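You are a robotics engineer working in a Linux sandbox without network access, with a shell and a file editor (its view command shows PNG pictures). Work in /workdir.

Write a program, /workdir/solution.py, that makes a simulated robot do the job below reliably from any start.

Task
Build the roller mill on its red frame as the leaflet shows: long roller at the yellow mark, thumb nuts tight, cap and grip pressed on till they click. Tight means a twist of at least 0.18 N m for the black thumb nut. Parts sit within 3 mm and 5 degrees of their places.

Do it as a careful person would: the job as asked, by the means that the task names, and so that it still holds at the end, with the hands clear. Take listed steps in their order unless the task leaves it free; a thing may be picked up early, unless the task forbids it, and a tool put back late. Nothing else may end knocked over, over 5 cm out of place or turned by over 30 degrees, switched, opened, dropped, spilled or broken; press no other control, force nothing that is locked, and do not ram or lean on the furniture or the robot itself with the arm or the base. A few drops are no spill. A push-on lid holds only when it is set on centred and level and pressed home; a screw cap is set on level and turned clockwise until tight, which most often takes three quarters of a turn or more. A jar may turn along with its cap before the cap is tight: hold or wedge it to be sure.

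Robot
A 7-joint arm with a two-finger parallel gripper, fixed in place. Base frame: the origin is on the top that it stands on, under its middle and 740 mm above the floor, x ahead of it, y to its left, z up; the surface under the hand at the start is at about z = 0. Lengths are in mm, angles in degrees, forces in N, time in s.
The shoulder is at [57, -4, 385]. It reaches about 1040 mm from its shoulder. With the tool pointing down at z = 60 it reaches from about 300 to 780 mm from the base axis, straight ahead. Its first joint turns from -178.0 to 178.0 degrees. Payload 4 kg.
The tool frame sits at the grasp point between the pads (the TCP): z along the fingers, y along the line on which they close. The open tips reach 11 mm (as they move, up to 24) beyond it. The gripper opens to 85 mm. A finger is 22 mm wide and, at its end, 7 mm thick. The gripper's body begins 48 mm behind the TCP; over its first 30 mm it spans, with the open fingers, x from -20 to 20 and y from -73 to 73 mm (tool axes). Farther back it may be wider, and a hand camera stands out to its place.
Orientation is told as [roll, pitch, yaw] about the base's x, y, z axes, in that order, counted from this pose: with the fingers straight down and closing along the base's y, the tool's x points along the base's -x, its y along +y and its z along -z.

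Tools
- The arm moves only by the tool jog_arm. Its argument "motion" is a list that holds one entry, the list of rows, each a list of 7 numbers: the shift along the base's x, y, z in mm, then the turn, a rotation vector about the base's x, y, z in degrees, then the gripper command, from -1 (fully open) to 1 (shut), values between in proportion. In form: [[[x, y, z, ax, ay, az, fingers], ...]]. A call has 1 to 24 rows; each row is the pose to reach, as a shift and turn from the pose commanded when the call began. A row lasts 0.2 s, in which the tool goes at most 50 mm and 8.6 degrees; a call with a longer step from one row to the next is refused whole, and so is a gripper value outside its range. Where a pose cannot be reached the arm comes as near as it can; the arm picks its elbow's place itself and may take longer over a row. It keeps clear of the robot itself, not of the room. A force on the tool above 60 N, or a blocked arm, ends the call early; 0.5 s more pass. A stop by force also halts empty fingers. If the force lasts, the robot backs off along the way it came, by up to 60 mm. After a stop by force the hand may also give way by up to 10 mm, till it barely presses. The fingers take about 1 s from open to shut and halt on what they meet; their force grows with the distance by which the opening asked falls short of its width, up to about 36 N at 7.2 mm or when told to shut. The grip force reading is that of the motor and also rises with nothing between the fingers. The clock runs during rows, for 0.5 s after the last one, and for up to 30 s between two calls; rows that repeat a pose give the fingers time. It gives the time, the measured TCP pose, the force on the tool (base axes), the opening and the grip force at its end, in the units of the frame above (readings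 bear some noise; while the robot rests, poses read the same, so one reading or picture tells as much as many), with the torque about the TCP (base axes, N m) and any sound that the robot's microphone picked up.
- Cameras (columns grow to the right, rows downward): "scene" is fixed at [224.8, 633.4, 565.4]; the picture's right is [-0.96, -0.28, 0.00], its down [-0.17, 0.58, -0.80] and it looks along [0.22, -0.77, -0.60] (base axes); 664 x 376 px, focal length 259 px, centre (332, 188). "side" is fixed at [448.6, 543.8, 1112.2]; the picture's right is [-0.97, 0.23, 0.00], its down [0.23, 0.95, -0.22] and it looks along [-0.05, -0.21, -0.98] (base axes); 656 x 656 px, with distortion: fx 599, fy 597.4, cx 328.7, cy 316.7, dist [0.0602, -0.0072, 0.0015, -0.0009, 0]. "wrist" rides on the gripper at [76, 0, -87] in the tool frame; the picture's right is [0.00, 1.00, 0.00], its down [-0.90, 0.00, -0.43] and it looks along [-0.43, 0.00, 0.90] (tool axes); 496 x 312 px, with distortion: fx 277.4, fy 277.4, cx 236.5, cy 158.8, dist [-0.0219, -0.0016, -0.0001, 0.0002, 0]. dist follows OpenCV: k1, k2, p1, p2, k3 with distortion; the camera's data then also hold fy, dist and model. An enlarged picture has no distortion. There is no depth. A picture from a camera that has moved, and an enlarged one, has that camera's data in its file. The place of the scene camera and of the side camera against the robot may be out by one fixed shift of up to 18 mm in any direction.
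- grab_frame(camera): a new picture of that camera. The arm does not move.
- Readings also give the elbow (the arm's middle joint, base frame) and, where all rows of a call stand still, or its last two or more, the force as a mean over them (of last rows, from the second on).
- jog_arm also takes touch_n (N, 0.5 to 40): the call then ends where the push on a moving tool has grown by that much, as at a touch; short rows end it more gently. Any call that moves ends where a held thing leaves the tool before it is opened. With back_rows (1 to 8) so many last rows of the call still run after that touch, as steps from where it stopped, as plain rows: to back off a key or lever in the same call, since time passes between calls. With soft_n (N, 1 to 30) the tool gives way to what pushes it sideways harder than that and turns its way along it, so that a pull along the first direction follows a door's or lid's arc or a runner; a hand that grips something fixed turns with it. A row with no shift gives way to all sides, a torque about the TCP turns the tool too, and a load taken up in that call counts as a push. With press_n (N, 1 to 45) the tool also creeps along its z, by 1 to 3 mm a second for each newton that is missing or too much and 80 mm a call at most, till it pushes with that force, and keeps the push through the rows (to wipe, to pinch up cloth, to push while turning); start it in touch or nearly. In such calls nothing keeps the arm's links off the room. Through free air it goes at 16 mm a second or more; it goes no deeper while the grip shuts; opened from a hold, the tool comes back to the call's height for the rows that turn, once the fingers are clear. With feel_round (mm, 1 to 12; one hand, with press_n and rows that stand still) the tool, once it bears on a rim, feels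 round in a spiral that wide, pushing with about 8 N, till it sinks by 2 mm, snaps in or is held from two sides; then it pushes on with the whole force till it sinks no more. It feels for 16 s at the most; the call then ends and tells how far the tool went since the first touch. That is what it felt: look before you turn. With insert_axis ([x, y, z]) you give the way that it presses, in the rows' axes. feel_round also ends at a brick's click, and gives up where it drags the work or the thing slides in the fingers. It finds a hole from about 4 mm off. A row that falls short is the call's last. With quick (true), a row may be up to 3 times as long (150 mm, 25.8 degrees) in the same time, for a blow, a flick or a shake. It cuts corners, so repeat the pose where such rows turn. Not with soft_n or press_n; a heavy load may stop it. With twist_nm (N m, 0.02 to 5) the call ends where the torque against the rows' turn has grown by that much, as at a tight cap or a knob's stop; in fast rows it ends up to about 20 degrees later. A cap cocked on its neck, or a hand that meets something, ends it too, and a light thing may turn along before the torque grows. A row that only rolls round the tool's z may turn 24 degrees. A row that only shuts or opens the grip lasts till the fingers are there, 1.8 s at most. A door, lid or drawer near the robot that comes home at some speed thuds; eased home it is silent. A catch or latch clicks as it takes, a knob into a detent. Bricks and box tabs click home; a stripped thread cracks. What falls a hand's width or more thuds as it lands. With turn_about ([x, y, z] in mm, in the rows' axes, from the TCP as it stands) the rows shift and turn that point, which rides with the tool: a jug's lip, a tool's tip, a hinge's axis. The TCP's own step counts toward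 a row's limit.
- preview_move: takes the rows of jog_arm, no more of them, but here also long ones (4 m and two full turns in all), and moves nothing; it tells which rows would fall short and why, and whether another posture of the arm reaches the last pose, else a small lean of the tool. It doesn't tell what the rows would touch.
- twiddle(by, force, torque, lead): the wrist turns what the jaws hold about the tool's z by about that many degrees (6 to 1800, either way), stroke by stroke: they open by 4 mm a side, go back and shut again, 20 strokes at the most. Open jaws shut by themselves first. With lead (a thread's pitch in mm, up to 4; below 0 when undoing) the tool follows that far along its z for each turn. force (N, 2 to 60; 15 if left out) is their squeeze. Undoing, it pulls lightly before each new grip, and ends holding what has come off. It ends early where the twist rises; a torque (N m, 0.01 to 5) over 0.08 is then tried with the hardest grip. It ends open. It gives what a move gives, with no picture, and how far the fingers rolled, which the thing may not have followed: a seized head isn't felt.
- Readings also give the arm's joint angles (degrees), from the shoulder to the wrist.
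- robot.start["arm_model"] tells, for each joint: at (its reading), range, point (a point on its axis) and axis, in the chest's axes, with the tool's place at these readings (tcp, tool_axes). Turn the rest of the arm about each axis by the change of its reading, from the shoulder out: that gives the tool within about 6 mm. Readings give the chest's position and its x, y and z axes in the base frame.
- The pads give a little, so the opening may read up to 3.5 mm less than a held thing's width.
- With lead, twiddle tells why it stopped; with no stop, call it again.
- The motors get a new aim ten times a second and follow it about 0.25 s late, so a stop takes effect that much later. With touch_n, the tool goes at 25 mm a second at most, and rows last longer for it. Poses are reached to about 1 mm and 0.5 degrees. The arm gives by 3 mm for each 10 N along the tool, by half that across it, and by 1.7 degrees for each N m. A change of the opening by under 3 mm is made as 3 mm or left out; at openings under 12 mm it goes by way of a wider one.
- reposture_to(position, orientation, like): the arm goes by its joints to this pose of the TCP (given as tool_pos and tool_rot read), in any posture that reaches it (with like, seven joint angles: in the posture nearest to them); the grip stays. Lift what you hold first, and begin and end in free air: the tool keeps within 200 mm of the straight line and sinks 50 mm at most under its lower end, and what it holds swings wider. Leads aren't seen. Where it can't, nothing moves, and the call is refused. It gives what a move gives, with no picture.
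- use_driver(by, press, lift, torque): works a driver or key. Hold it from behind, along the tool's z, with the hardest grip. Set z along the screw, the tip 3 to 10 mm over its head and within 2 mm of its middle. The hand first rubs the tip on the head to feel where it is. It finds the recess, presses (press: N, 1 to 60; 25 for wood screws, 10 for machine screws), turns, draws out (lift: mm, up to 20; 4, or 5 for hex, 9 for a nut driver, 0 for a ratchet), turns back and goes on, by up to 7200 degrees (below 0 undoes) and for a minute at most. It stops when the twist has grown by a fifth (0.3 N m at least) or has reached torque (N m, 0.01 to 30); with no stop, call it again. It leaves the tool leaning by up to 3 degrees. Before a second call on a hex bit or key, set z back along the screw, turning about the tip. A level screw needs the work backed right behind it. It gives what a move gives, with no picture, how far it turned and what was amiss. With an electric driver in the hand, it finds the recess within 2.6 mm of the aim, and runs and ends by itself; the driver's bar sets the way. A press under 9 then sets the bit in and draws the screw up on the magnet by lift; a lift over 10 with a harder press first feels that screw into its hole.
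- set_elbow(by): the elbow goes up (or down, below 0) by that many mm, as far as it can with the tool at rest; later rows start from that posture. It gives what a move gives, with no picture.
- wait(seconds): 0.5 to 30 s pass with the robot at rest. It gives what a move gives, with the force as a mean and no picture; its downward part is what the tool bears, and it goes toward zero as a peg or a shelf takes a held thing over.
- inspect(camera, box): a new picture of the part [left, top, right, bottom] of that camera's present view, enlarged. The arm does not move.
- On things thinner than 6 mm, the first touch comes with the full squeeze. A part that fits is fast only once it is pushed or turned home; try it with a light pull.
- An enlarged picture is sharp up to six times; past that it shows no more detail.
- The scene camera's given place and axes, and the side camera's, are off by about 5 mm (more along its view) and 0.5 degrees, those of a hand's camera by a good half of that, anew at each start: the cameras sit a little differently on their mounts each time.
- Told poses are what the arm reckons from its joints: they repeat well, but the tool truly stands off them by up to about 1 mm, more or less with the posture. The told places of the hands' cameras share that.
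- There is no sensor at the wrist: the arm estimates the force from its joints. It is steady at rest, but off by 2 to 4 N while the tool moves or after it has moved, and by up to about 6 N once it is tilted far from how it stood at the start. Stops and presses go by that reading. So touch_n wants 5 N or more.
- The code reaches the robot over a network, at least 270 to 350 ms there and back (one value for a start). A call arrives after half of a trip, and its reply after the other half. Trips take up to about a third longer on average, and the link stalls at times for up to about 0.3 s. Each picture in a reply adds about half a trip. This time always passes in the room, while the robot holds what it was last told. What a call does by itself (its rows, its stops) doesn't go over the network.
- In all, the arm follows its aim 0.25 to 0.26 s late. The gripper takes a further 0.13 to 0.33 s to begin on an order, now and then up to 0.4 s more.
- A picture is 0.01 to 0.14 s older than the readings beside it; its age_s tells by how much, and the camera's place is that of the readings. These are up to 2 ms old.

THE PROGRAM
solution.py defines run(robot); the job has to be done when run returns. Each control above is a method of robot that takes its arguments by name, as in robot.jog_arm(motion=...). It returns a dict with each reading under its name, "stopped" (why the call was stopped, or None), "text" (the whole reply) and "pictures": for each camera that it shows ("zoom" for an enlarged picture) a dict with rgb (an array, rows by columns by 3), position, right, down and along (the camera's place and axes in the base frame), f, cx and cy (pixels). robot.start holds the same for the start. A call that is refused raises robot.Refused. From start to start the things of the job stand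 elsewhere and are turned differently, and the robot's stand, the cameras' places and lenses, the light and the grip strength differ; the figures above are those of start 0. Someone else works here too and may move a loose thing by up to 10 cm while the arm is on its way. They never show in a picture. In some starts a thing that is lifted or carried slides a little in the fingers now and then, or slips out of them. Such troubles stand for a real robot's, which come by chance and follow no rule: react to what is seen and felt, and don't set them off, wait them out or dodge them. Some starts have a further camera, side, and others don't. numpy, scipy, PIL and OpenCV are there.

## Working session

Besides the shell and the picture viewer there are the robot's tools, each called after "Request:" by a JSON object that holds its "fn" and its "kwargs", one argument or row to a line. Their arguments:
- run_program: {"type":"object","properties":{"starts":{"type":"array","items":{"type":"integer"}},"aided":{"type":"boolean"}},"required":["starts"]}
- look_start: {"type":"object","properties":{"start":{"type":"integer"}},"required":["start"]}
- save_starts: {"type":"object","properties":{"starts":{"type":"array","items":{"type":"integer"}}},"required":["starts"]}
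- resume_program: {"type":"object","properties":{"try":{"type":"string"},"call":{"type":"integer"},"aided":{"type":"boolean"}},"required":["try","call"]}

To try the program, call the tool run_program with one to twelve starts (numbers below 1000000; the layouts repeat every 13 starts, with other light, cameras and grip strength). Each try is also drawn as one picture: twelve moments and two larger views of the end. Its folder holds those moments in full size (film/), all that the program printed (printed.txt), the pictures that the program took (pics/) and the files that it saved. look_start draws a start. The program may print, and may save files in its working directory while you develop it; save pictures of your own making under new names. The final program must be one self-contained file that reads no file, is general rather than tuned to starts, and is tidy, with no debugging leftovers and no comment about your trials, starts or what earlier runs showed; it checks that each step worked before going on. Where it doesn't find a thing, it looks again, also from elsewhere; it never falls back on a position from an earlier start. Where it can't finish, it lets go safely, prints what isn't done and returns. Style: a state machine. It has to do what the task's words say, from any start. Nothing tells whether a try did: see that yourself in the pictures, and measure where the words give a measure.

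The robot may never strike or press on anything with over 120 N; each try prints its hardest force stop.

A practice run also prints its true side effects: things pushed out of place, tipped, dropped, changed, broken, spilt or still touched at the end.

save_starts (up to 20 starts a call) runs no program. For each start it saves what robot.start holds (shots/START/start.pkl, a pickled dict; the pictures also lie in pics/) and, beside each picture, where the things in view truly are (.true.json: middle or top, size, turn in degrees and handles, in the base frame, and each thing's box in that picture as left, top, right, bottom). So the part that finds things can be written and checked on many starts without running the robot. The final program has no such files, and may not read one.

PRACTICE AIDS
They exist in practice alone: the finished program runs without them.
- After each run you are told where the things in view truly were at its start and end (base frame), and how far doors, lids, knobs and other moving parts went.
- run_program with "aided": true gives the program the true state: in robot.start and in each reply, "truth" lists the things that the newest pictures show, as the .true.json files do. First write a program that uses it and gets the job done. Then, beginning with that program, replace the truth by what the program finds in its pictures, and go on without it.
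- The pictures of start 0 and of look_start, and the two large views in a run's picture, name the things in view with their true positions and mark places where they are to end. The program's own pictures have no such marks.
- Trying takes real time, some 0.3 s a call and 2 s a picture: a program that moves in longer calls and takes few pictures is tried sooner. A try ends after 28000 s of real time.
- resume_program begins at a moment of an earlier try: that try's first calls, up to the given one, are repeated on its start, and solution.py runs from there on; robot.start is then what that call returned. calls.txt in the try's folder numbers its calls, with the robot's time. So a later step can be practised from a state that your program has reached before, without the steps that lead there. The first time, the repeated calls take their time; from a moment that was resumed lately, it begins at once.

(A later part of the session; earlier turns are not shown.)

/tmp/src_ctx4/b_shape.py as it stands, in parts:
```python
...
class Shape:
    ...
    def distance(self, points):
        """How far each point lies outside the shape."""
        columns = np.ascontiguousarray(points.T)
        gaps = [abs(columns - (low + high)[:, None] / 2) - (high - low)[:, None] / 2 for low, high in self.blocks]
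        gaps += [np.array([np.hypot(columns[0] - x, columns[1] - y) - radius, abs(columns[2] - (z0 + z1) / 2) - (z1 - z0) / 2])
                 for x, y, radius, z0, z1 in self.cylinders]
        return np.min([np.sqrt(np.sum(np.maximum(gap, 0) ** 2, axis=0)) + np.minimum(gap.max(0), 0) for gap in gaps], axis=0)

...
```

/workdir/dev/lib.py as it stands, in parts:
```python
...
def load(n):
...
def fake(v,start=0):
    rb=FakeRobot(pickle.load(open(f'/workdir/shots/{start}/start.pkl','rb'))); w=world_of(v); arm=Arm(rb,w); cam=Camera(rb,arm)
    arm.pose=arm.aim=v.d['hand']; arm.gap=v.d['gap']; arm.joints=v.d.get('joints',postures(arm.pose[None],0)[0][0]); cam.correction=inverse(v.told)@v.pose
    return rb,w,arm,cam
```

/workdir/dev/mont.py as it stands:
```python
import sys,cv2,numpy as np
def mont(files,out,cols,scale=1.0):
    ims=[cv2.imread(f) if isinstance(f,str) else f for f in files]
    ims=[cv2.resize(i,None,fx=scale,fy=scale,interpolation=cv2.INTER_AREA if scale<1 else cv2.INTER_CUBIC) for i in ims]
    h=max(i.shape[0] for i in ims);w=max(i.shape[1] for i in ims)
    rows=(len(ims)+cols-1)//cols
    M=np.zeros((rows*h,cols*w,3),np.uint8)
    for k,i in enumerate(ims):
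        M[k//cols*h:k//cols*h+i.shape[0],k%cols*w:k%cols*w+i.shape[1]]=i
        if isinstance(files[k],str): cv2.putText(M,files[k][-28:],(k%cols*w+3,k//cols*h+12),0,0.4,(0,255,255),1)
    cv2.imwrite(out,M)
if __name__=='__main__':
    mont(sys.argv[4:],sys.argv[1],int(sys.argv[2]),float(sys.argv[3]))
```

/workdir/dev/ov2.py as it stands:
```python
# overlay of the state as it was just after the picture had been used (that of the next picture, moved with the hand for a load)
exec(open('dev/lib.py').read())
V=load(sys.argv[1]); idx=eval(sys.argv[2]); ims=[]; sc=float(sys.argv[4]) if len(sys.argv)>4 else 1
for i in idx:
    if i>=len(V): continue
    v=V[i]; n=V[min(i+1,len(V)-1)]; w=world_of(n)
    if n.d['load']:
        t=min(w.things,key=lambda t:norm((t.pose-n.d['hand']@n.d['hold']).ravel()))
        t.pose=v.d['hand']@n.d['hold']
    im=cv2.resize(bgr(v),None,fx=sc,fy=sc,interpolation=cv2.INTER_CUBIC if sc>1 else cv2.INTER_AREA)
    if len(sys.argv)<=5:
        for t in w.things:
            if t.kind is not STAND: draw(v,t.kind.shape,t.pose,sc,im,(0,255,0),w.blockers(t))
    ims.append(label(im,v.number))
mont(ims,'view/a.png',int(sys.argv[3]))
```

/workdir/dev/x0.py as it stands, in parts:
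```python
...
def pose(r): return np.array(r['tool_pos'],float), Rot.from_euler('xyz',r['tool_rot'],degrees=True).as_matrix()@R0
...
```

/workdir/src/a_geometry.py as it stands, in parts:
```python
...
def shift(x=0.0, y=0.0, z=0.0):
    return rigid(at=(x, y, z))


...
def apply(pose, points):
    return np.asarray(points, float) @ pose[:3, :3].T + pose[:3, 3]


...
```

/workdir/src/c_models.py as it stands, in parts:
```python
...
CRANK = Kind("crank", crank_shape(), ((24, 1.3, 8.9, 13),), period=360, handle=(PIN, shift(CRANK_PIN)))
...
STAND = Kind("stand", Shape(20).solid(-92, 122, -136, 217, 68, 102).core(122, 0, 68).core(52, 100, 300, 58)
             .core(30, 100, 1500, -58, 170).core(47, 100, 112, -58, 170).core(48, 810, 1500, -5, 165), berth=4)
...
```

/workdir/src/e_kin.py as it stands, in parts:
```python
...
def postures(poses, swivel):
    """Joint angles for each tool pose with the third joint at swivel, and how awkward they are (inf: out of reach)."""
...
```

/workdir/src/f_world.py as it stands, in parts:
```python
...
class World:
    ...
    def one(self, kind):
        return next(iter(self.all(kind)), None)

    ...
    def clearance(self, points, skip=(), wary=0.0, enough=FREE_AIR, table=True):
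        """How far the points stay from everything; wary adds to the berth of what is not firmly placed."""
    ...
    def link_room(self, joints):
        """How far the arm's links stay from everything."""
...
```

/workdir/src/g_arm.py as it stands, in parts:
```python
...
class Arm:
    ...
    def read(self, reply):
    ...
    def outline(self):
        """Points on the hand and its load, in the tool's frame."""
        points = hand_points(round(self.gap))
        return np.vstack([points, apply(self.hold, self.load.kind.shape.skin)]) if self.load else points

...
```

View /workdir/view/a.png

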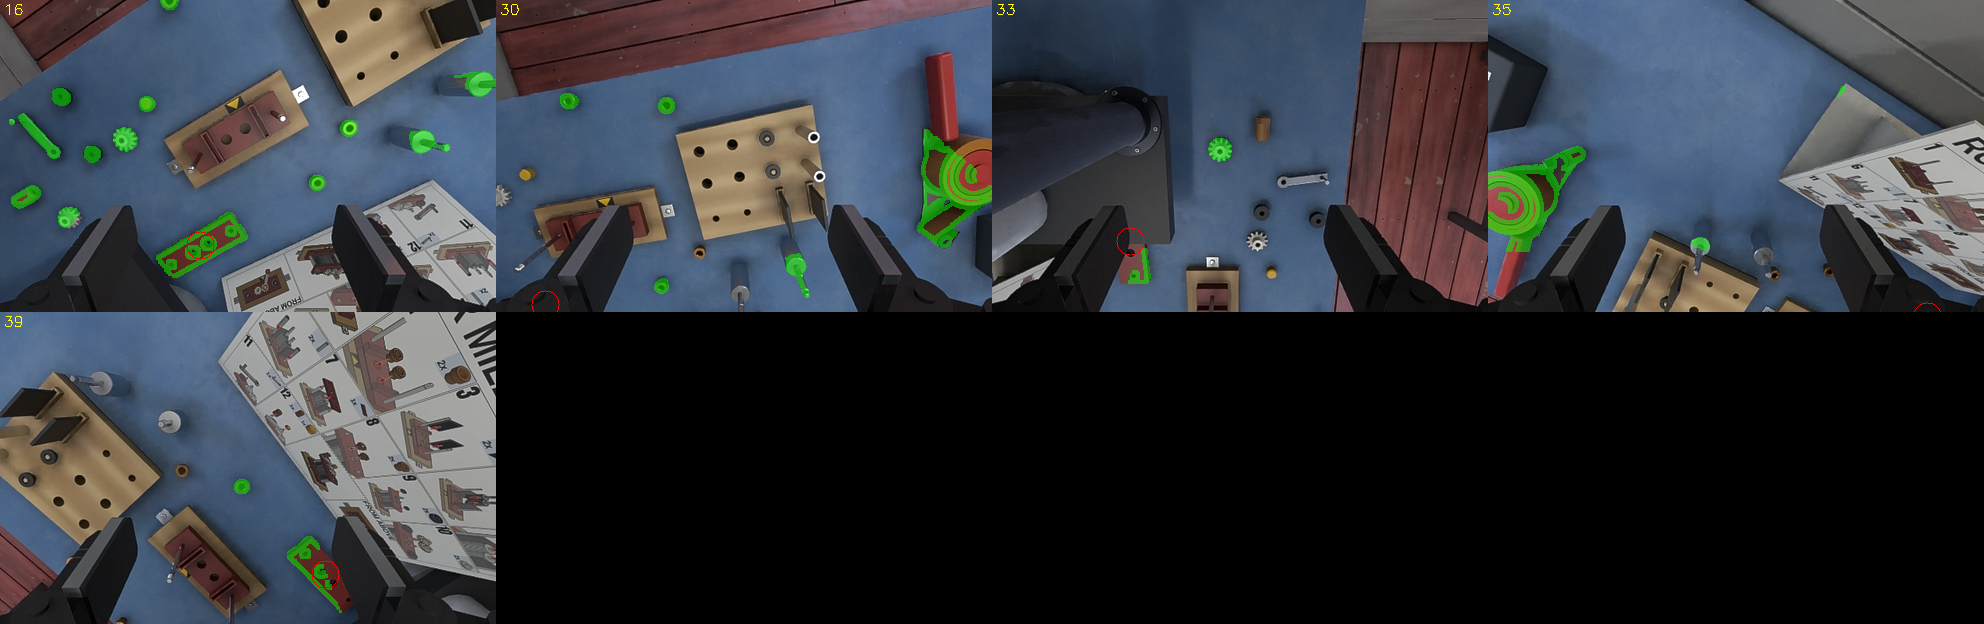

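```bash
cd /workdir; export OMP_NUM_THREADS=1; cat > dev/y4.py <<'EOF'
exec(open('dev/lib.py').read())
import time
V=load('28_13'); v=V[185]
rb,w,arm,cam=fake(v,0)
arm.load=w.one(CRANK); arm.hold=v.d['hold']
print(arm.joints, arm.pose[:3,3], w.walls, w.table.round()[:, :2].tolist())
pts=arm.outline()[::2]
def rooms(q,hand):
    P=apply(hand,pts)
    return round(w.clearance(P,(arm.load,)),1), round(w.link_room(q),1), 'wall',round(((w.walls[:,:3]@P.T).min(1)+w.walls[:,3]).min()-9,1),'stand',round(STAND.shape.distance(P).min()-4,1)
print(rooms(arm.joints,arm.pose))
for dx,dy,dz in [(0,0,50),(0,0,100),(0,0,200),(-10,0,50),(0,20,50),(0,45,50),(0,45,130),(0,90,130),(0,140,130),(30,140,130)]:
    p=shift(dx,dy,dz)@arm.pose
    for sw in (arm.joints[2],-60):
        q,s=postures(p[None],sw); print((dx,dy,dz),q[0].round(),s.round(1),rooms(q[0],p))
EOF
python dev/y4.py; python dev/ov2.py 28_13 "[184,185]" 2 1.2
```

```text
[ 96.1  88.8 -82.  129.9  86.9  84.6 -78.1] [-157.1  171.9   61.8] [[   0.      1.      0.    289.45]
 [   1.     -0.      0.    288.3 ]
 [  -1.      0.     -0.   1130.72]] [[1131.0, -263.0], [997.0, 408.0], [994.0, 409.0], [992.0, 409.0], [942.0, 409.0], [908.0, 409.0], [615.0, 410.0], [-270.0, 409.0], [-276.0, 408.0], [-284.0, 404.0], [-286.0, 403.0], [-286.0, 401.0], [-287.0, 388.0], [-288.0, 246.0], [-287.0, 9.0], [-281.0, 2.0], [-279.0, 0.0], [-92.0, -136.0], [526.0, -289.0], [529.0, -289.0], [561.0, -290.0], [564.0, -290.0], [770.0, -290.0], [1111.0, -290.0], [1113.0, -286.0], [1117.0, -281.0], [1129.0, -266.0]]
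(np.float64(9.5), 18.0, 'wall', np.float64(9.5), 'stand', np.float64(15.2))
(0, 0, 50) [ 95.  72. -82. 131.  74.  74. -74.] [3.8] (np.float64(-9.6), 18.0, 'wall', np.float64(9.5), 'stand', np.float64(-9.6))
(0, 0, 50) [102.  53. -60. 131.  66.  49. -63.] [3.4] (np.float64(-9.6), np.float64(1.1), 'wall', np.float64(9.5), 'stand', np.float64(-9.6))
(0, 0, 100) [ 93.  59. -82. 130.  62.  68. -66.] [3.2] (np.float64(5.6), np.float64(16.8), 'wall', np.float64(9.5), 'stand', np.float64(5.6))
(0, 0, 100) [101.  42. -60. 130.  50.  47. -49.] [2.7] (np.float64(5.6), np.float64(-8.4), 'wall', np.float64(9.5), 'stand', np.float64(5.6))
(0, 0, 200) [ 86.  36. -82. 122.  36.  65. -41.] [2.3] (np.float64(5.6), np.float64(-32.3), 'wall', np.float64(9.5), 'stand', np.float64(5.6))
(0, 0, 200) [ 96.  22. -60. 122.  22.  56. -22.] [1.6] (np.float64(5.6), np.float64(-67.0), 'wall', np.float64(9.5), 'stand', np.float64(5.6))
(-10, 0, 50) [ 96.  73. -82. 130.  74.  75. -74.] [3.6] (np.float64(-0.5), 18.0, 'wall', np.float64(-0.5), 'stand', np.float64(0.4))
(-10, 0, 50) [103.  53. -60. 130.  65.  49. -63.] [3.4] (np.float64(-0.5), np.float64(-3.1), 'wall', np.float64(-0.5), 'stand', np.float64(0.4))
(0, 20, 50) [ 92.  73. -82. 129.  74.  76. -69.] [3.5] (np.float64(-5.9), 18.0, 'wall', np.float64(9.5), 'stand', np.float64(-5.9))
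(0, 20, 50) [100.  54. -60. 129.  65.  50. -59.] [2.9] (np.float64(-5.9), np.float64(8.8), 'wall', np.float64(9.5), 'stand', np.float64(-5.9))
(0, 45, 50) [ 90.  73. -82. 126.  74.  77. -64.] [3.3] (np.float64(9.5), 18.0, 'wall', np.float64(9.5), 'stand', np.float64(15.5))
(0, 45, 50) [ 97.  54. -60. 126.  64.  52. -53.] [2.4] (np.float64(9.5), np.float64(16.7), 'wall', np.float64(9.5), 'stand', np.float64(15.5))
(0, 45, 130) [ 87.  55. -82. 123.  56.  70. -52.] [2.7] (np.float64(9.5), 18.0, 'wall', np.float64(9.5), 'stand', np.float64(27.0))
(0, 45, 130) [ 95.  39. -60. 123.  42.  53. -35.] [1.9] (np.float64(9.5), np.float64(0.9), 'wall', np.float64(9.5), 'stand', np.float64(27.0))
(0, 90, 130) [ 84.  58. -82. 117.  58.  75. -45.] [2.8] (np.float64(9.5), 18.0, 'wall', np.float64(9.5), 'stand', np.float64(51.3))
(0, 90, 130) [ 92.  42. -60. 117.  44.  57. -29.] [1.9] (np.float64(9.5), 18.0, 'wall', np.float64(9.5), 'stand', np.float64(51.3))
(0, 140, 130) [ 82.  62. -82. 110.  60.  80. -38.] [2.8] (np.float64(9.5), 18.0, 'wall', np.float64(9.5), 'stand', np.float64(87.6))
(0, 140, 130) [ 89.  46. -60. 110.  46.  62. -24.] [1.9] (np.float64(9.5), 18.0, 'wall', np.float64(9.5), 'stand', np.float64(87.6))
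(30, 140, 130) [ 78.  60. -82. 113.  60.  78. -36.] [2.8] (18.0, 18.0, 'wall', np.float64(39.5), 'stand', np.float64(73.5))
(30, 140, 130) [ 85.  44. -60. 113.  46.  60. -21.] [1.9] (18.0, 18.0, 'wall', np.float64(39.5), 'stand', np.float64(73.5))
```

View /workdir/runs/028_start13/film.png

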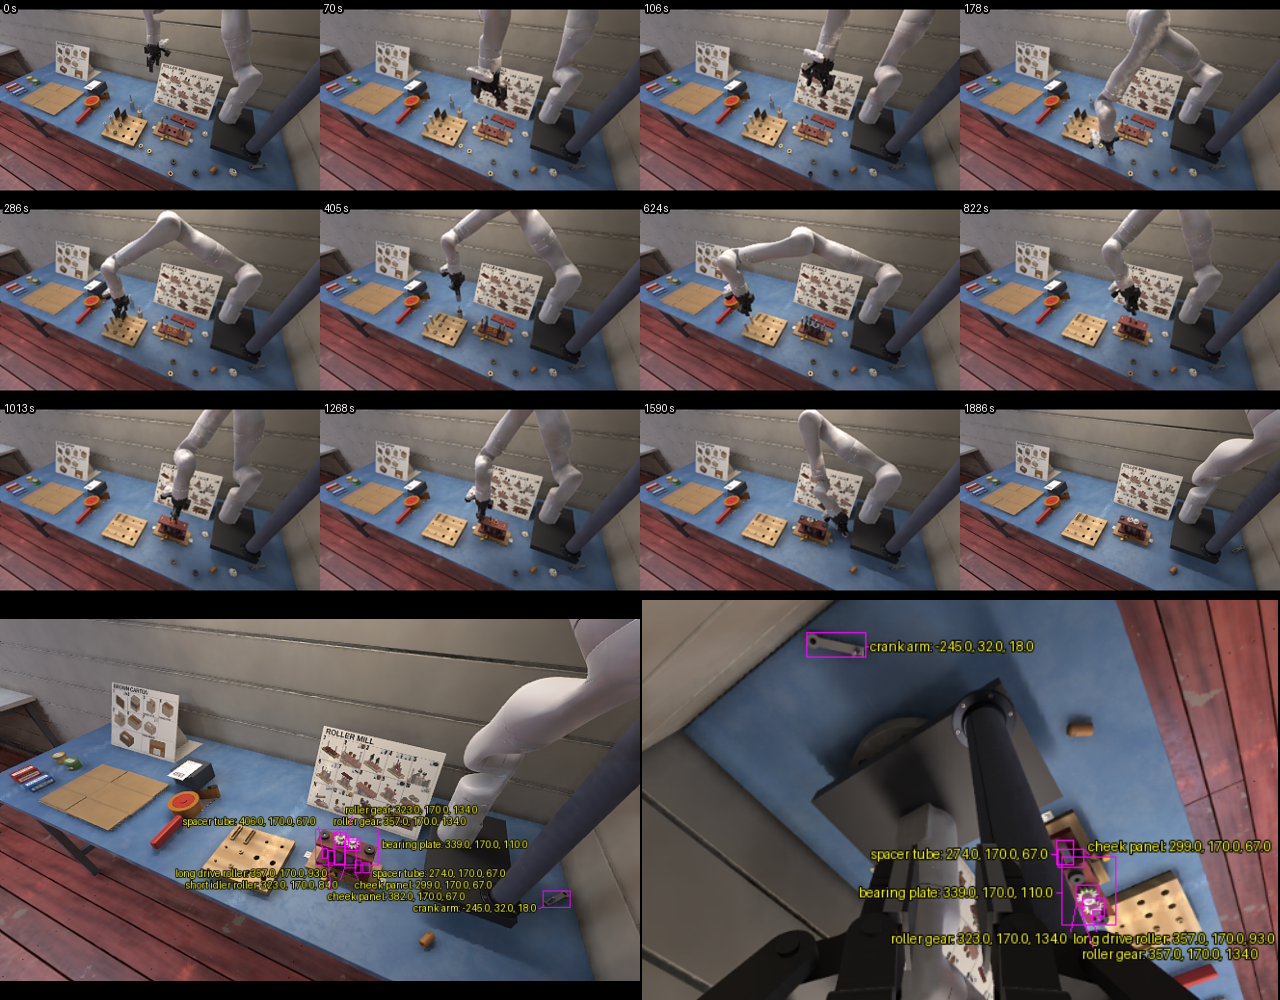

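```bash
cd /workdir; wc -l src/*; cat src/l_job.py
```

```text
   104 src/a_geometry.py
   136 src/b_shape.py
   187 src/c_models.py
   176 src/d_fit.py
    48 src/e_kin.py
   106 src/f_world.py
   237 src/g_arm.py
   339 src/h_find.py
   237 src/i_plan.py
    38 src/j_steps.py
   101 src/k_mill.py
   395 src/l_job.py
  2104 total
# ---------------------------------------------------------------- the state machine

SEARCH_HEIGHT = 380.0
TOUCH = 8.0
SEATED = 2.5  # a part that stops no higher than this above its seat has gone in
HEXAGON_PLAY = 4.0
CRANK_TOLERANCE = 2.0
TWISTS = (4, -4, 0, 9, -9, 15, -15, 22, -22, 30)  # tried in turn on a hexagon; 0 stands for feeling round
NUT_TWIST, NUT_PITCH, NUT_START = 0.3, 1.25, 6.5
MOST_TROUBLES = 8  # in one step


class State(Enum):
    FIND_ROOM = auto()
    FIND_PARTS = auto()
    PLAN = auto()
    TAKE = auto()
    PUT_DOWN = auto()
    FIT = auto()
    PRESS_HOME = auto()
    CHECK = auto()
    REVIEW = auto()
    RECOVER = auto()
    FINISH = auto()
    DONE = auto()


class Job:
    def __init__(self, robot):
        self.robot, self.world = robot, World()
        self.arm = Arm(robot, self.world)
        self.camera = Camera(robot, self.arm)
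        self.finder = Finder(robot, self.world, self.arm, self.camera)
        self.mill = Mill(self.world, self.camera, self.finder)
        self.planner = Planner(self.world)
        self.step = self.mill.next_step()
        self.move = self.focus = None

    def run(self):
        state = State.FIND_ROOM
        state = restore(self, state)  #D
        while state is not State.DONE:
            note("STATE", state.name, self.step.name)  #D
            mark(self, state)  #D
            try:
                state = getattr(self, state.name.lower())()
            except (Trouble, self.robot.Refused) as trouble:
                note("TROUBLE", trouble)  #D
                print(f"{self.step.name}: {trouble}")
                self.step.troubles += 1
                state = State.DONE if state is State.FINISH else State.RECOVER if self.step.troubles < MOST_TROUBLES else State.FINISH
        undone = [step.name for step in self.mill.steps if step.thing is None]
        print("Not done: " + ", ".join(undone) if undone else "The mill is built.")

    # ---- the states

    def find_room(self):
        """Finds the frame and the leaflet, and calibrates the hand camera."""
        world, finder = self.world, self.finder
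        self.arm.line(shift(z=max(0, SEARCH_HEIGHT - self.arm.pose[2, 3])) @ self.arm.aim)
        if not finder.survey(finder.table_in_scene(), lambda view: finder.find_board(FRAME, view), lambda: world.one(FRAME)):
            raise Trouble("the frame was not found")
        finder.find_leaflet(finder.calibrate())
        self.focus = self.mill.frame.middle
        return State.FIND_PARTS

    def find_parts(self):
        """Searches until every part is known, so that none is knocked over unseen."""
        world, finder, missing = self.world, self.finder, self.mill.missing
        if missing():
            self.arm.grip(WIDE_OPEN)
        if any(kind in missing() for kind, _ in TRAY_PLACES):
            finder.check_tray()
        if not world.one(TRAY):
            beside = apply(self.mill.frame.pose, (280, 0, 0))
            if not finder.survey(beside, lambda view: finder.find_board(TRAY, view), lambda: world.one(TRAY)):
                raise Trouble("the tray was not found")
            world.things += [Thing(kind, world.one(TRAY).pose @ shift(*at)) for kind, at in TRAY_PLACES if kind in missing()]
        for slant in (8, 28):
            if not finder.survey(self.focus, lambda view: finder.find_parts(view, missing), lambda: not missing(), slant):
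                finder.search_tops(missing)
        world.unknown_below = 0.0
        return State.PLAN

    def plan(self):
        """Chooses the part for the next step and the way to take it."""
        if self.mill.next_step() is None:
            return State.REVIEW
        self.step = self.mill.next_step()
        self.move = self.planner.plan(self.step, self.mill.seats(self.step))
        if self.move is None:
            self.planner.failed.clear()
            self.finder.doubtful += self.world.loose(self.step.kind)
            self.finder.confirm()
            self.step.troubles += 2
            raise Trouble(f"there is no {self.step.kind.name} that the hand can take")
        note("  plan", self.move.thing.kind.name, self.move.thing.middle, "tilt", self.move.thing.tilt, "lean", angle_between(self.move.reach.pose[:3, 2], -UP), "stage" if self.move.stage else "direct", self.planner.care)  #D
        return State.TAKE

    def take(self):
        """Looks at the part from close by, grips it and lifts it."""
        arm, move, thing, reach = self.arm, self.move, self.move.thing, self.move.reach
        if not self.approach(reach):
            return State.PLAN
        before = copy(thing)
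        if not self.finder.refit(thing):
            self.lose(thing)
            raise Trouble(f"the {thing.kind.name} is no longer there")
        if norm(thing.corners - before.corners).max() > 6:
            return State.PLAN
        change = thing.pose @ inverse(before.pose)
        arm.go(change @ reach.gate)
        if not arm.line(change @ reach.pose, 4, touch_n=10) and apart(arm.pose, change @ reach.pose) > 1.5:
            self.planner.failed.append(reach.pose)
            raise Trouble("the fingers met something")
        arm.grip(0)
        if not move.width - 4.5 < arm.gap < move.width + 2:
            raise Trouble("the fingers did not close on the part")
        arm.load, arm.hold = thing, shift(*(inverse(arm.pose) @ change @ reach.pose)[:3, 3] * (1, 0, 1)) @ move.hold
        arm.go(change @ move.way_out, 4, touch_n=15)
        self.look_at_load()
        return State.PUT_DOWN if move.stage else State.FIT

    def put_down(self):
        """Sets the part down on the table, to take it again in a better way."""
        arm = self.arm
        for stage in chain(filter(None, [self.move.stage]), self.planner.stages(arm.load)):
            reach = self.carry(stage, STAGE_HEIGHT)
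            if reach:
                break
        else:
            raise Trouble("there is no place to put the part down")
        target = nearest(stage, arm.load.pose)
        hand = target @ inverse(arm.hold)
        arm.go(shift(z=8) @ hand, 4, touch_n=12)
        arm.line(shift(z=max(-0.5, 0.7 - lowest_tip(hand, arm.gap)) - 8) @ arm.aim, 1, touch_n=6)
        thing = self.let_go(reach)
        thing.pose = target
        self.step.troubles += 0.5
        if round(thing.tilt) not in thing.kind.tilts:
            self.lose(thing)
        return State.FIND_PARTS if self.step.troubles < MOST_TROUBLES else State.FINISH

    def fit(self):
        """Carries the part to the mill, lines it up by sight and puts it in place."""
        arm, mill, step = self.arm, self.mill, self.step
        reach = self.carry(mill.seats(step), step.entry + LOOK_HEIGHT, step.sweep)
        if not reach:
            return State.PUT_DOWN
        mill.refit()
        mill.sight(step)
        seat = nearest(mill.seats(step), arm.load.pose)
        arm.settle(seat @ shift(z=step.entry + 5) @ inverse(arm.hold))
        self.camera.look(apply(seat, step.kind.corners * (1, 1, 0) + UP * step.entry), 15)  #D
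        way = {NUT: self.screw_on, GEAR: self.mesh, CRANK: self.set_crank, CAP: self.push_on, GRIP: self.push_on}
        seat = way[step.kind](seat) if step.kind in way else self.lower(seat, reach.drop)
        step.thing = self.let_go(reach)
        step.thing.pose, step.thing.loose = seat, False
        return State.PRESS_HOME if step.kind in (CAP, GRIP) and not arm.heard_click else State.CHECK

    def press_home(self):
        """Presses with the shut fingertips on a push fit that has not clicked yet."""
        arm, step = self.arm, self.step
        top = apply(step.thing.pose, UP * step.kind.size[2])
        arm.go(shift(z=max(0, top[2] + 20 - lowest_tip(arm.pose, 0))) @ arm.aim, 4)
        arm.grip(0)
        above = shift(*top - apply(arm.pose, UP * (tip(0) + 20))) @ arm.aim
        arm.go(above, 4, touch_n=12)
        arm.line(shift(z=-20) @ above, 1.5, touch_n=TOUCH)
        clicked = arm.press(-UP, (15, 25, 35, 44))
        arm.go(shift(z=30) @ above, 4)
        arm.grip(self.move.reach.opening)
        if not clicked:
            step.thing.loose, step.thing = True, None
            raise Trouble("no click was heard")
        return State.CHECK

    def check(self):
        """Makes sure by sight that the part is in place, and that the panels stand straight before the plate covers them."""
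        mill = self.mill
        before_plate = mill.next_step() and mill.next_step().kind is PLATE
        for step in [self.step] + [step for step in mill.steps if step.kind is PANEL and before_plate]:
            thing = step.thing
            sightings = [mill.sighting(thing)]
            for turn in (120, 240):
                if not sightings[-1][0] and self.camera.go_see(thing.middle, 240, 25, self.camera.facing() + turn):
                    mill.refit()
                    sightings.append(mill.sighting(thing))
            sits, thing.pose, match = max(sightings, key=lambda sighting: sighting[::2])
            if not sits:
                thing.loose, step.thing = True, None
                if match < SEEN:
                    self.lose(thing)
                raise Trouble(f"the {step.name} does not sit in its place")
        return State.PLAN

    def review(self):
        """Measures how the crank of the finished mill points, and turns it by its grip if it is off."""
        arm, mill = self.arm, self.mill
        (crank,), (grip,) = mill.built(CRANK), mill.built(GRIP)
        self.camera.go_see(crank.middle, 240, 25, bearing(crank.pose[:3, 0]) + 90)
        mill.refit()
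        pose, match = mill.wobble_fit(self.camera.look(crank.corners, 12), crank)
        note("  review", match, mill.crank_error(pose), angle_between(pose[:3, 2], UP))  #D
        if match < SEEN or abs(mill.crank_error(pose)) < CRANK_TOLERANCE:
            return State.FINISH
        crank.pose, grip.pose = pose, pose @ inverse(crank.pose) @ grip.pose
        self.move = self.planner.move(grip, [grip.pose], STAGE_HEIGHT, 8)
        if self.move is None or not self.approach(self.move.reach):
            raise Trouble("the crank could not be turned to its place")
        turn = turned_about(np.eye(4), pose[:3, 3], spin(z=-mill.crank_error(pose)))
        arm.go(self.move.reach.pose, 4, touch_n=10)
        arm.grip(0)
        arm.go(turn @ arm.aim, 1)
        self.let_go(self.move.reach)
        crank.pose, grip.pose = turn @ crank.pose, turn @ grip.pose
        self.step.troubles += 2
        return State.REVIEW if self.step.troubles < MOST_TROUBLES else State.FINISH

    def recover(self):
        """Gets the hand clear after a trouble, and goes on from what is still known."""
        self.get_clear()
        if self.arm.load:
            return State.FIT if self.step.troubles % 3 < 2 and not self.move.stage else State.PUT_DOWN
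        return State.FIND_ROOM if self.focus is None else State.FIND_PARTS

    def finish(self):
        """Leaves nothing in the hand, and the hand clear of everything."""
        arm = self.arm
        self.get_clear()
        if arm.load:
            if not any(self.carry(stage, STAGE_HEIGHT) for stage in self.planner.stages(arm.load)):
                print(f"The {arm.load.kind.name} is set down where it is.")
            arm.line(shift(z=-arm.load.corners[:, 2].min()) @ arm.aim, 3, touch_n=6)
            arm.grip(arm.gap + 12)
            arm.load = None
        arm.line(shift(z=60) @ arm.aim, 4, touch_n=15)
        self.camera.look()  #D
        return State.DONE

    # ---- handling a part

    def approach(self, reach):
        """Goes to the gate of a reach, which is left out of later plans if there is no way to it."""
        if not self.arm.load:
            self.arm.grip(reach.opening)
        if self.arm.travel(reach.gate, reach.joints):
            return True
        self.planner.failed.append(reach.pose)
        return False

    def look_at_load(self):
        """Measures how the part sits in the fingers."""
        if self.arm.gap < self.move.width - 4.5:
            raise Trouble("the part slipped out of the fingers")
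        self.finder.refit_load()

    def carry(self, targets, height, sweep=(0,)):
        """Brings the load over one of the targets; gives the planned reach, or None if this hold serves for none."""
        arm = self.arm
        for _ in range(6):
            hold = arm.hold
            reach = self.planner.placing_as_held(arm.load, hold, self.move.width, targets, height, sweep)
            if reach is None:
                break
            if self.approach(reach):
                self.look_at_load()
                if apart(hold, arm.hold) < 1.5:
                    return reach
        return None

    def let_go(self, reach):
        arm = self.arm
        arm.grip(reach.opening)
        thing, arm.load = arm.load, None
        arm.line(shift(z=reach.gate[2, 3] - arm.aim[2, 3]) @ arm.aim, 4, touch_n=15)
        return thing

    def lose(self, thing):
        self.world.things.remove(thing)
        self.world.unknown_below = thing.kind.size.max() + 30
        self.focus = thing.middle

    def back_off(self):
        """Lifts the hand, and what it holds, into free air; tells whether it got there."""
        arm = self.arm
        for _ in range(20):
            if self.world.clearance(apply(arm.pose, arm.outline()), (arm.load,)) >= FREE_AIR:
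                return True
            ways = [shift(*way * 15) for way in (UP, -arm.pose[:3, 2])]
            way = ways[0] if arm.load else max(ways, key=lambda way: self.world.clearance(apply(way @ arm.pose, arm.outline())))
            if not arm.line(way @ arm.aim, 4, touch_n=20):
                break
        return False

    def get_clear(self):
        """Keeps a part that is still held and comes free, and lets go of anything else."""
        arm = self.arm
        arm.ease_off()
        if arm.load and arm.gap < self.move.width - 4.5:
            self.lose(arm.load)
        elif arm.load and self.back_off():
            return
        arm.load = None
        if arm.opening == 0:
            arm.grip(self.move.reach.opening)
        self.back_off()

    # ---- putting a part in place; each way gives the pose in which the part ends

    def height(self, seat):
        return (self.arm.load.pose - seat)[:3, 3] @ seat[:3, 2]

    def sink(self, seat, above):
        """Lowers the load till it is this far above its seat or catches; tells whether it got there."""
        arm = self.arm
        arm.line(shift(*seat[:3, 2] * (above - self.height(seat))) @ arm.aim, 1.5, touch_n=TOUCH)
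        note("  lowered to", arm.load.pose[:3, 3] - seat[:3, 3], "above", above, "F", arm.force)  #D
        if arm.gap < self.move.width - 4.5:
            raise Trouble("the part slipped out of the fingers")
        return self.height(seat) < above + SEATED

    def lower(self, seat, above):
        """Lowers the load; where it catches, it is turned a little, or feels round for the way in."""
        arm = self.arm
        if self.sink(seat, above):
            return seat
        for twist in {GEAR: TWISTS, CRANK: TWISTS, GRIP: ()}.get(arm.load.kind, (0, 0)):
            turned = seat @ spin(z=twist)
            if twist:
                arm.go(turned @ shift(z=self.height(seat) + 2) @ inverse(arm.hold), 2)
            else:
                arm.jog(np.zeros((2, 6)), press_n=TOUCH, feel_round=3, insert_axis=(-seat[:3, 2]).tolist())
                arm.aim = arm.pose
            if self.sink(turned, above):
                return turned if twist else nearest([seat @ spin(z=turn) for turn in (0, -4)], arm.load.pose)
        raise Trouble("the part would not go in")

    def turn_shaft(self, seat, turn, overshoot=0.0):
        """Turns a roller by the part that sits on its hexagon."""
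        arm, roller = self.arm, self.mill.carrier(self.step)
        note("  turn shaft by", turn)  #D
        for angle in filter(None, (turn + overshoot, -overshoot)):
            arm.go(turned_about(arm.aim, seat[:3, 3], spin(z=angle)), 2)
        roller.pose = roller.pose @ spin(z=turn)
        return seat @ spin(z=turn)

    def mesh(self, seat):
        """Slips a gear half onto its shaft, turns it to suit the crank or the other gear, and lowers it."""
        mill = self.mill
        seat = self.lower(seat, 10.5)
        others = mill.built(GEAR)
        turn = wrap(15 - mill.yaw(others[0].pose) - mill.yaw(seat), 30) if others else wrap(CRANK_TURN - 30 - mill.yaw(seat), 60)
        return self.lower(self.turn_shaft(seat, turn, np.sign(turn) * HEXAGON_PLAY), 0)

    def set_crank(self, seat):
        seat = self.lower(seat, 0)
        return self.turn_shaft(seat, -self.mill.crank_error(seat))

    def twiddle(self, by):
        arm = self.arm
        stopped = arm.read(self.robot.twiddle(by=by, force=20, torque=NUT_TWIST * (1 if by > 0 else 2), lead=np.sign(by) * NUT_PITCH))
        arm.aim, arm.opening = arm.pose, arm.gap
        return stopped or ""

    def screw_on(self, seat):
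        """Sets a nut on its rod and turns it till the twist shows that it is tight."""
        arm = self.arm
        self.lower(seat, NUT_START)
        stopped = ""
        while not stopped and self.height(seat) > -SEATED:
            stopped = self.twiddle(1080)
            note("  nut now at", arm.load.pose[:3, 3] - seat[:3, 3], arm.joints)  #D
            arm.line(shift(*(seat - arm.load.pose)[:3, 3] * (1, 1, 0)) @ arm.aim, 1)
        if "torque asked" in stopped and self.height(seat) < 3:
            return seat
        self.twiddle(-min(1800, 360 * (NUT_START + 2 - self.height(seat)) / NUT_PITCH))
        arm.grip(0)
        raise Trouble("the nut did not run down and tighten")

    def push_on(self, seat):
        """Sets a push fit on its pin and presses as hard as the fingers' hold allows; the crank is then levelled by its grip."""
        arm, carrier = self.arm, self.mill.carrier(self.step)
        arm.heard_click = False
        self.lower(seat, 2)
        arm.press(-seat[:3, 2], (10, 14, 19))
        if carrier.kind is CRANK and self.finder.refit_load():
            carrier.pose = self.mill.crank_place()
            arm.go(nearest(self.mill.seats(self.step), seat) @ inverse(arm.hold), 1)
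        return self.mill.seats(self.step)[0]


def run(robot):
    robot = Counted(robot)  #D
    Job(robot).run()
```

```bash
cd /workdir; cat src/g_arm.py
```

```text
# ---------------------------------------------------------------- the arm

DOWN = np.diag([-1.0, 1.0, -1.0])
WIDE_OPEN = 85.0
EASY_RADIUS = 480.0
GIVE = 0.3  # mm along the tool for each newton


class Trouble(Exception):
    """Something did not go as planned; the state machine takes stock and goes on."""


def hand_turn(yaw, lean=0.0):
    """The tool pointing down, leant about the line on which the fingers close; above 0 the camera sinks."""
    return spin(z=yaw) @ spin(y=-lean) @ rigid(DOWN)


def waypoints(pose, joints):
    """Postures above and round a pose, and toward the middle of the arm's reach, by which a way may lead."""
    inward = unit(pose[:3, 3] * (1, 1, 0)) * (EASY_RADIUS - norm(pose[:2, 3]))
    upright = turned_about(pose, pose[:3, 3], swing(pose[:3, 2], -UP))
    poses = np.array([shift(*inward * share + UP * rise) @ start
                      for start, share, rise in product((pose, upright), (0, 0.3, 1), (25, 60, 110, 170, 250, 350))]
                     + [shift(*heading(way) * far + UP * rise) @ pose
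                        for way, (far, rise) in product(range(0, 360, 45), ((45, 30), (45, 110), (140, 60)))])
    return np.vstack([found[np.isfinite(strain)] for found, strain in (postures(poses, swivel) for swivel in (joints[2], 0))])


class Arm:
    def __init__(self, robot, world):
        self.robot, self.world = robot, world
        self.load = None  # the held thing
        self.hold = None  # its pose in the tool's frame
        self.heard_click = False
        self.read(robot.start)
        self.aim, self.opening = self.pose, self.gap

    def read(self, reply):
        turn = Rotation.from_euler("xyz", reply["tool_rot"], degrees=True).as_matrix()
        self.pose = rigid(turn @ DOWN, reply["tool_pos"])
        self.joints, self.force = np.array(reply["joint angles"]), np.array(reply["wrist_force"])
        self.gap, self.text = reply["finger_gap"], reply["text"]
        self.heard_click |= any(sound in self.text.partition("heard:")[2] for sound in ("click", "snap"))
        self.at_rest = False
        note("   read", reply["t"], self.pose[:3, 3], "F", self.force, "gap", self.gap, reply["stopped"] or "", extra(self.text))  #D
        if self.load:
            self.load.pose = self.pose @ self.hold
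        return reply["stopped"]

    def rest(self):
        """Lets the arm come to rest, so that the readings hold for the next pictures."""
        if not self.at_rest:
            self.read(self.robot.wait(seconds=0.5))
            self.at_rest = True

    def jog(self, rows, **options):
        fingers_at = float(np.clip(1 - 2 * self.opening / WIDE_OPEN, -1, 1))
        return self.read(self.robot.jog_arm(motion=[[[*map(float, row), fingers_at] for row in rows]], **options))

    def line(self, goal, pace=25.0, **options):
        """Moves straight, by pace mm a row; tells whether it got there."""
        while True:
            start = self.aim
            move = np.r_[goal[:3, 3] - start[:3, 3], rotvec(goal @ inverse(start))]
            count = int(max(norm(move[:3]) / pace, norm(move[3:]) / min(6, pace))) + 1
            rows = np.outer(np.arange(1, min(count, 24) + 1) / count, move)
            stopped = self.jog(rows, **options)
            self.aim = shift(*rows[-1, :3]) @ turned_about(start, start[:3, 3], spin(*rows[-1, 3:]))
            if stopped or norm((self.pose - self.aim)[:3, 3]) > 5 or norm(rotvec(self.pose @ inverse(self.aim))) > 3:
                self.aim = self.pose
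                return False
            if count <= 24:
                return True

    def go(self, goal, pace=25.0, **options):
        if not self.line(goal, pace, **options):
            raise Trouble("the hand was stopped on its way")

    def settle(self, goal):
        """Goes to a pose and takes out the error that the readings still show."""
        self.go(goal, 4, touch_n=12)
        for _ in range(2):
            self.rest()
            note("    settle", (goal - self.pose)[:3, 3], rotvec(goal @ inverse(self.pose)))  #D
            if norm((goal - self.pose)[:3, 3]) > 0.3:
                self.go(goal @ inverse(self.pose) @ self.aim, 0.3)

    def press(self, way, forces):
        """Pushes this way, harder and harder, till a click is heard, and eases off again; tells whether one was."""
        for force in forces:
            if not self.heard_click:
                self.jog(np.zeros((12, 6)), press_n=force, insert_axis=way.tolist())
        self.ease_off()
        return self.heard_click

    def ease_off(self):
        """Takes back what the arm has given under a push."""
        for _ in range(5):
            self.rest()
            along = self.force @ self.pose[:3, 2]
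            if along < -3:
                self.jog([[*GIVE * along * self.pose[:3, 2], 0, 0, 0]])
        self.aim = self.pose

    def grip(self, opening):
        self.opening = opening
        self.jog(np.zeros((4, 6)))

    def outline(self):
        """Points on the hand and its load, in the tool's frame."""
        points = hand_points(round(self.gap))
        return np.vstack([points, apply(self.hold, self.load.kind.shape.skin)]) if self.load else points

    def route(self, pose, joints, margin):
        """The shortest way to a posture that keeps this far from all known things, as a list of postures, or None."""
        world, points = self.world, self.outline()[::2]

        def room(posture, hand):
            return min(world.clearance(apply(hand, points), (self.load,)), world.link_room(posture))

        ends = [(room(posture, hand), hand[:3, 3]) for posture, hand in ((self.joints, self.pose), (joints, pose))]

        def free(posture):
            hand = skeleton(posture)[2]
            return room(posture, hand) >= min(margin, *(there - 4 + 0.1 * norm(hand[:3, 3] - at) for there, at in ends))

        @lru_cache(maxsize=None)
        def clear(a, b):
            between = np.linspace(stops[a], stops[b], int(lengths[a, b] / 2) + 1)[1:-1]
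            return all(map(free, chain(between[4::8], between)))

        stops = np.vstack([waypoints(self.pose, self.joints), waypoints(pose, joints)])
        stops = stops[np.unique(np.rint(stops / 3), return_index=True, axis=0)[1]]
        stops = np.array([self.joints, joints, *filter(free, stops)])
        lengths = norm((stops[:, None] - stops) * (1, 1, 1, 1, 0.6, 0.6, 0.2)) + 6
        for _ in range(800):
            toward = dijkstra(lengths, indices=1, return_predecessors=True)[1]
            path = [0]
            while toward[path[-1]] >= 0:
                path.append(toward[path[-1]])
            if path[-1] != 1:
                break
            blocked = next((leg for leg in zip(path, path[1:]) if not clear(*leg)), None)
            if blocked is None:
                return list(stops[path])
            lengths[blocked] = lengths[blocked[::-1]] = np.inf
        return None

    def travel(self, pose, joints):
        """Goes by the joints to a pose in free air; tells whether it found a way there."""
        route = self.route(pose, joints, FREE_AIR - 4) or self.route(pose, joints, FREE_AIR / 3)
        if not route:
            note("  no route to", pose[:3, 3], joints)  #D
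            return False
        note("  travel", len(route) - 1, "legs to", pose[:3, 3], joints, [skeleton(q)[2][:3, 3].round().tolist() for q in route[1:-1]])  #D
        stops = [q for a, b in zip(route, route[1:]) for q in np.linspace(a, b, int(abs(b - a)[:6].max() / 55) + 2)[1:]]
        return all(self.swing_to(skeleton(stop)[2], stop) for stop in stops[:-1]) and self.swing_to(pose, joints)

    def swing_to(self, pose, joints):
        """Moves by the joints; a posture that the robot refuses is left out of later plans."""
        angles = Rotation.from_matrix(pose[:3, :3] @ DOWN).as_euler("xyz", degrees=True)
        try:
            stopped = self.read(self.robot.reposture_to(position=pose[:3, 3].tolist(), orientation=angles.tolist(),
                                                        like=joints.tolist()))
        except self.robot.Refused:
            note("  REFUSED", self.joints, "->", joints)  #D
            self.world.refused.append(joints)
            return False
        self.aim = self.pose if stopped else pose
        if stopped:
            raise Trouble("the arm was stopped on its way")
        return True


# ---------------------------------------------------------------- the hand camera


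class Camera:
    def __init__(self, robot, arm):
        self.robot, self.arm = robot, arm
        self.correction = np.eye(4)  # from the told pose of the camera to its true one
        self.lens = View(robot.start["pictures"]["wrist"])
        self.mount = inverse(arm.pose) @ self.lens.told

    def on_hand(self):
        return self.mount @ self.correction

    def facing(self):
        return bearing(-self.arm.pose[:3, 0])

    def look(self, points=None, margin=0.0, finest=4.5):
        """A picture of all that the camera sees, or of these points, enlarged to at most so many pixels a mm."""
        self.arm.rest()
        size = self.lens.size
        middle, zoom = size / 2, 1.0
        if points is not None:
            in_camera = apply(inverse(self.arm.pose @ self.on_hand()), np.atleast_2d(points))
            pixels = np.clip(self.lens.pixels(in_camera), 0, size)
            scale = self.lens.focal / max(in_camera[:, 2].mean(), 60)
            span = np.ptp(pixels, axis=0) + 2 * margin * scale + 1
            middle, zoom = (pixels.min(0) + pixels.max(0)) / 2, np.clip(min(*size / span, finest / scale), 1, 5.95)
        half = size / zoom / 2
        middle = np.clip(middle, half, size - half)
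        box = [int(round(edge)) for edge in (*(middle - half), *(middle + half))]
        reply = self.robot.inspect(camera="wrist", box=box)
        view = View(reply["pictures"]["zoom"], self.arm.pose @ self.mount, self.correction)
        view.given = View(reply["pictures"]["zoom"]).told  #D
        view.hand = [(fingers(round(self.arm.gap, 1)), self.arm.pose)]
        keep(view, self.arm)  #D
        return view

    def viewpoints(self, target, distance, slant, facing):
        """Poses and postures from which the camera has the target in plain view, best at this slant and facing."""
        world = self.arm.world
        options = list(product(range(0, 360, 20), (-55, -40, -25, -12, 0, 15), (1.0, 1.15, 1.35)))
        poses, costs = [], []
        for yaw, lean, farther in options:
            pose = hand_turn(yaw, lean) @ shift(*-apply(self.mount, (0, -0.1 * distance, distance * farther)))
            poses.append(shift(*target) @ pose)
            costs.append(abs(abs(lean + 25) - slant) / 12 + 8 * (farther - 1) + (lean < -30)
                         + (0 if facing is None else abs(wrap(yaw - facing)) / 15))
        poses = np.array(poses)
        costs = np.array(costs) + easiness(poses) + norm(rotvec_between(poses, self.arm.pose)) / 180
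        around = np.asarray(target) + [(0, 0, 10), (25, 0, 10), (-25, 0, 10), (0, 25, 10), (0, -25, 10)]
        tall = [(thing.kind.shape, thing.pose) for thing in world.things if thing.kind.berth]
        for pose in poses[np.argsort(costs)[:np.isfinite(costs).sum()]]:
            if (not hidden(tall, around, apply(pose, CAMERA_ON_HAND)).any()
                    and world.clearance(apply(pose, self.arm.outline()), (self.arm.load,)) >= FREE_AIR):
                joints = world.posture(pose)
                if joints is not None:
                    yield pose, joints

    def go_see(self, target, distance, slant=0.0, facing=None):
        """Takes the camera to a viewpoint; tells whether there was one."""
        return any(self.arm.travel(*place) for place in islice(self.viewpoints(target, distance, slant, facing), 5))
```

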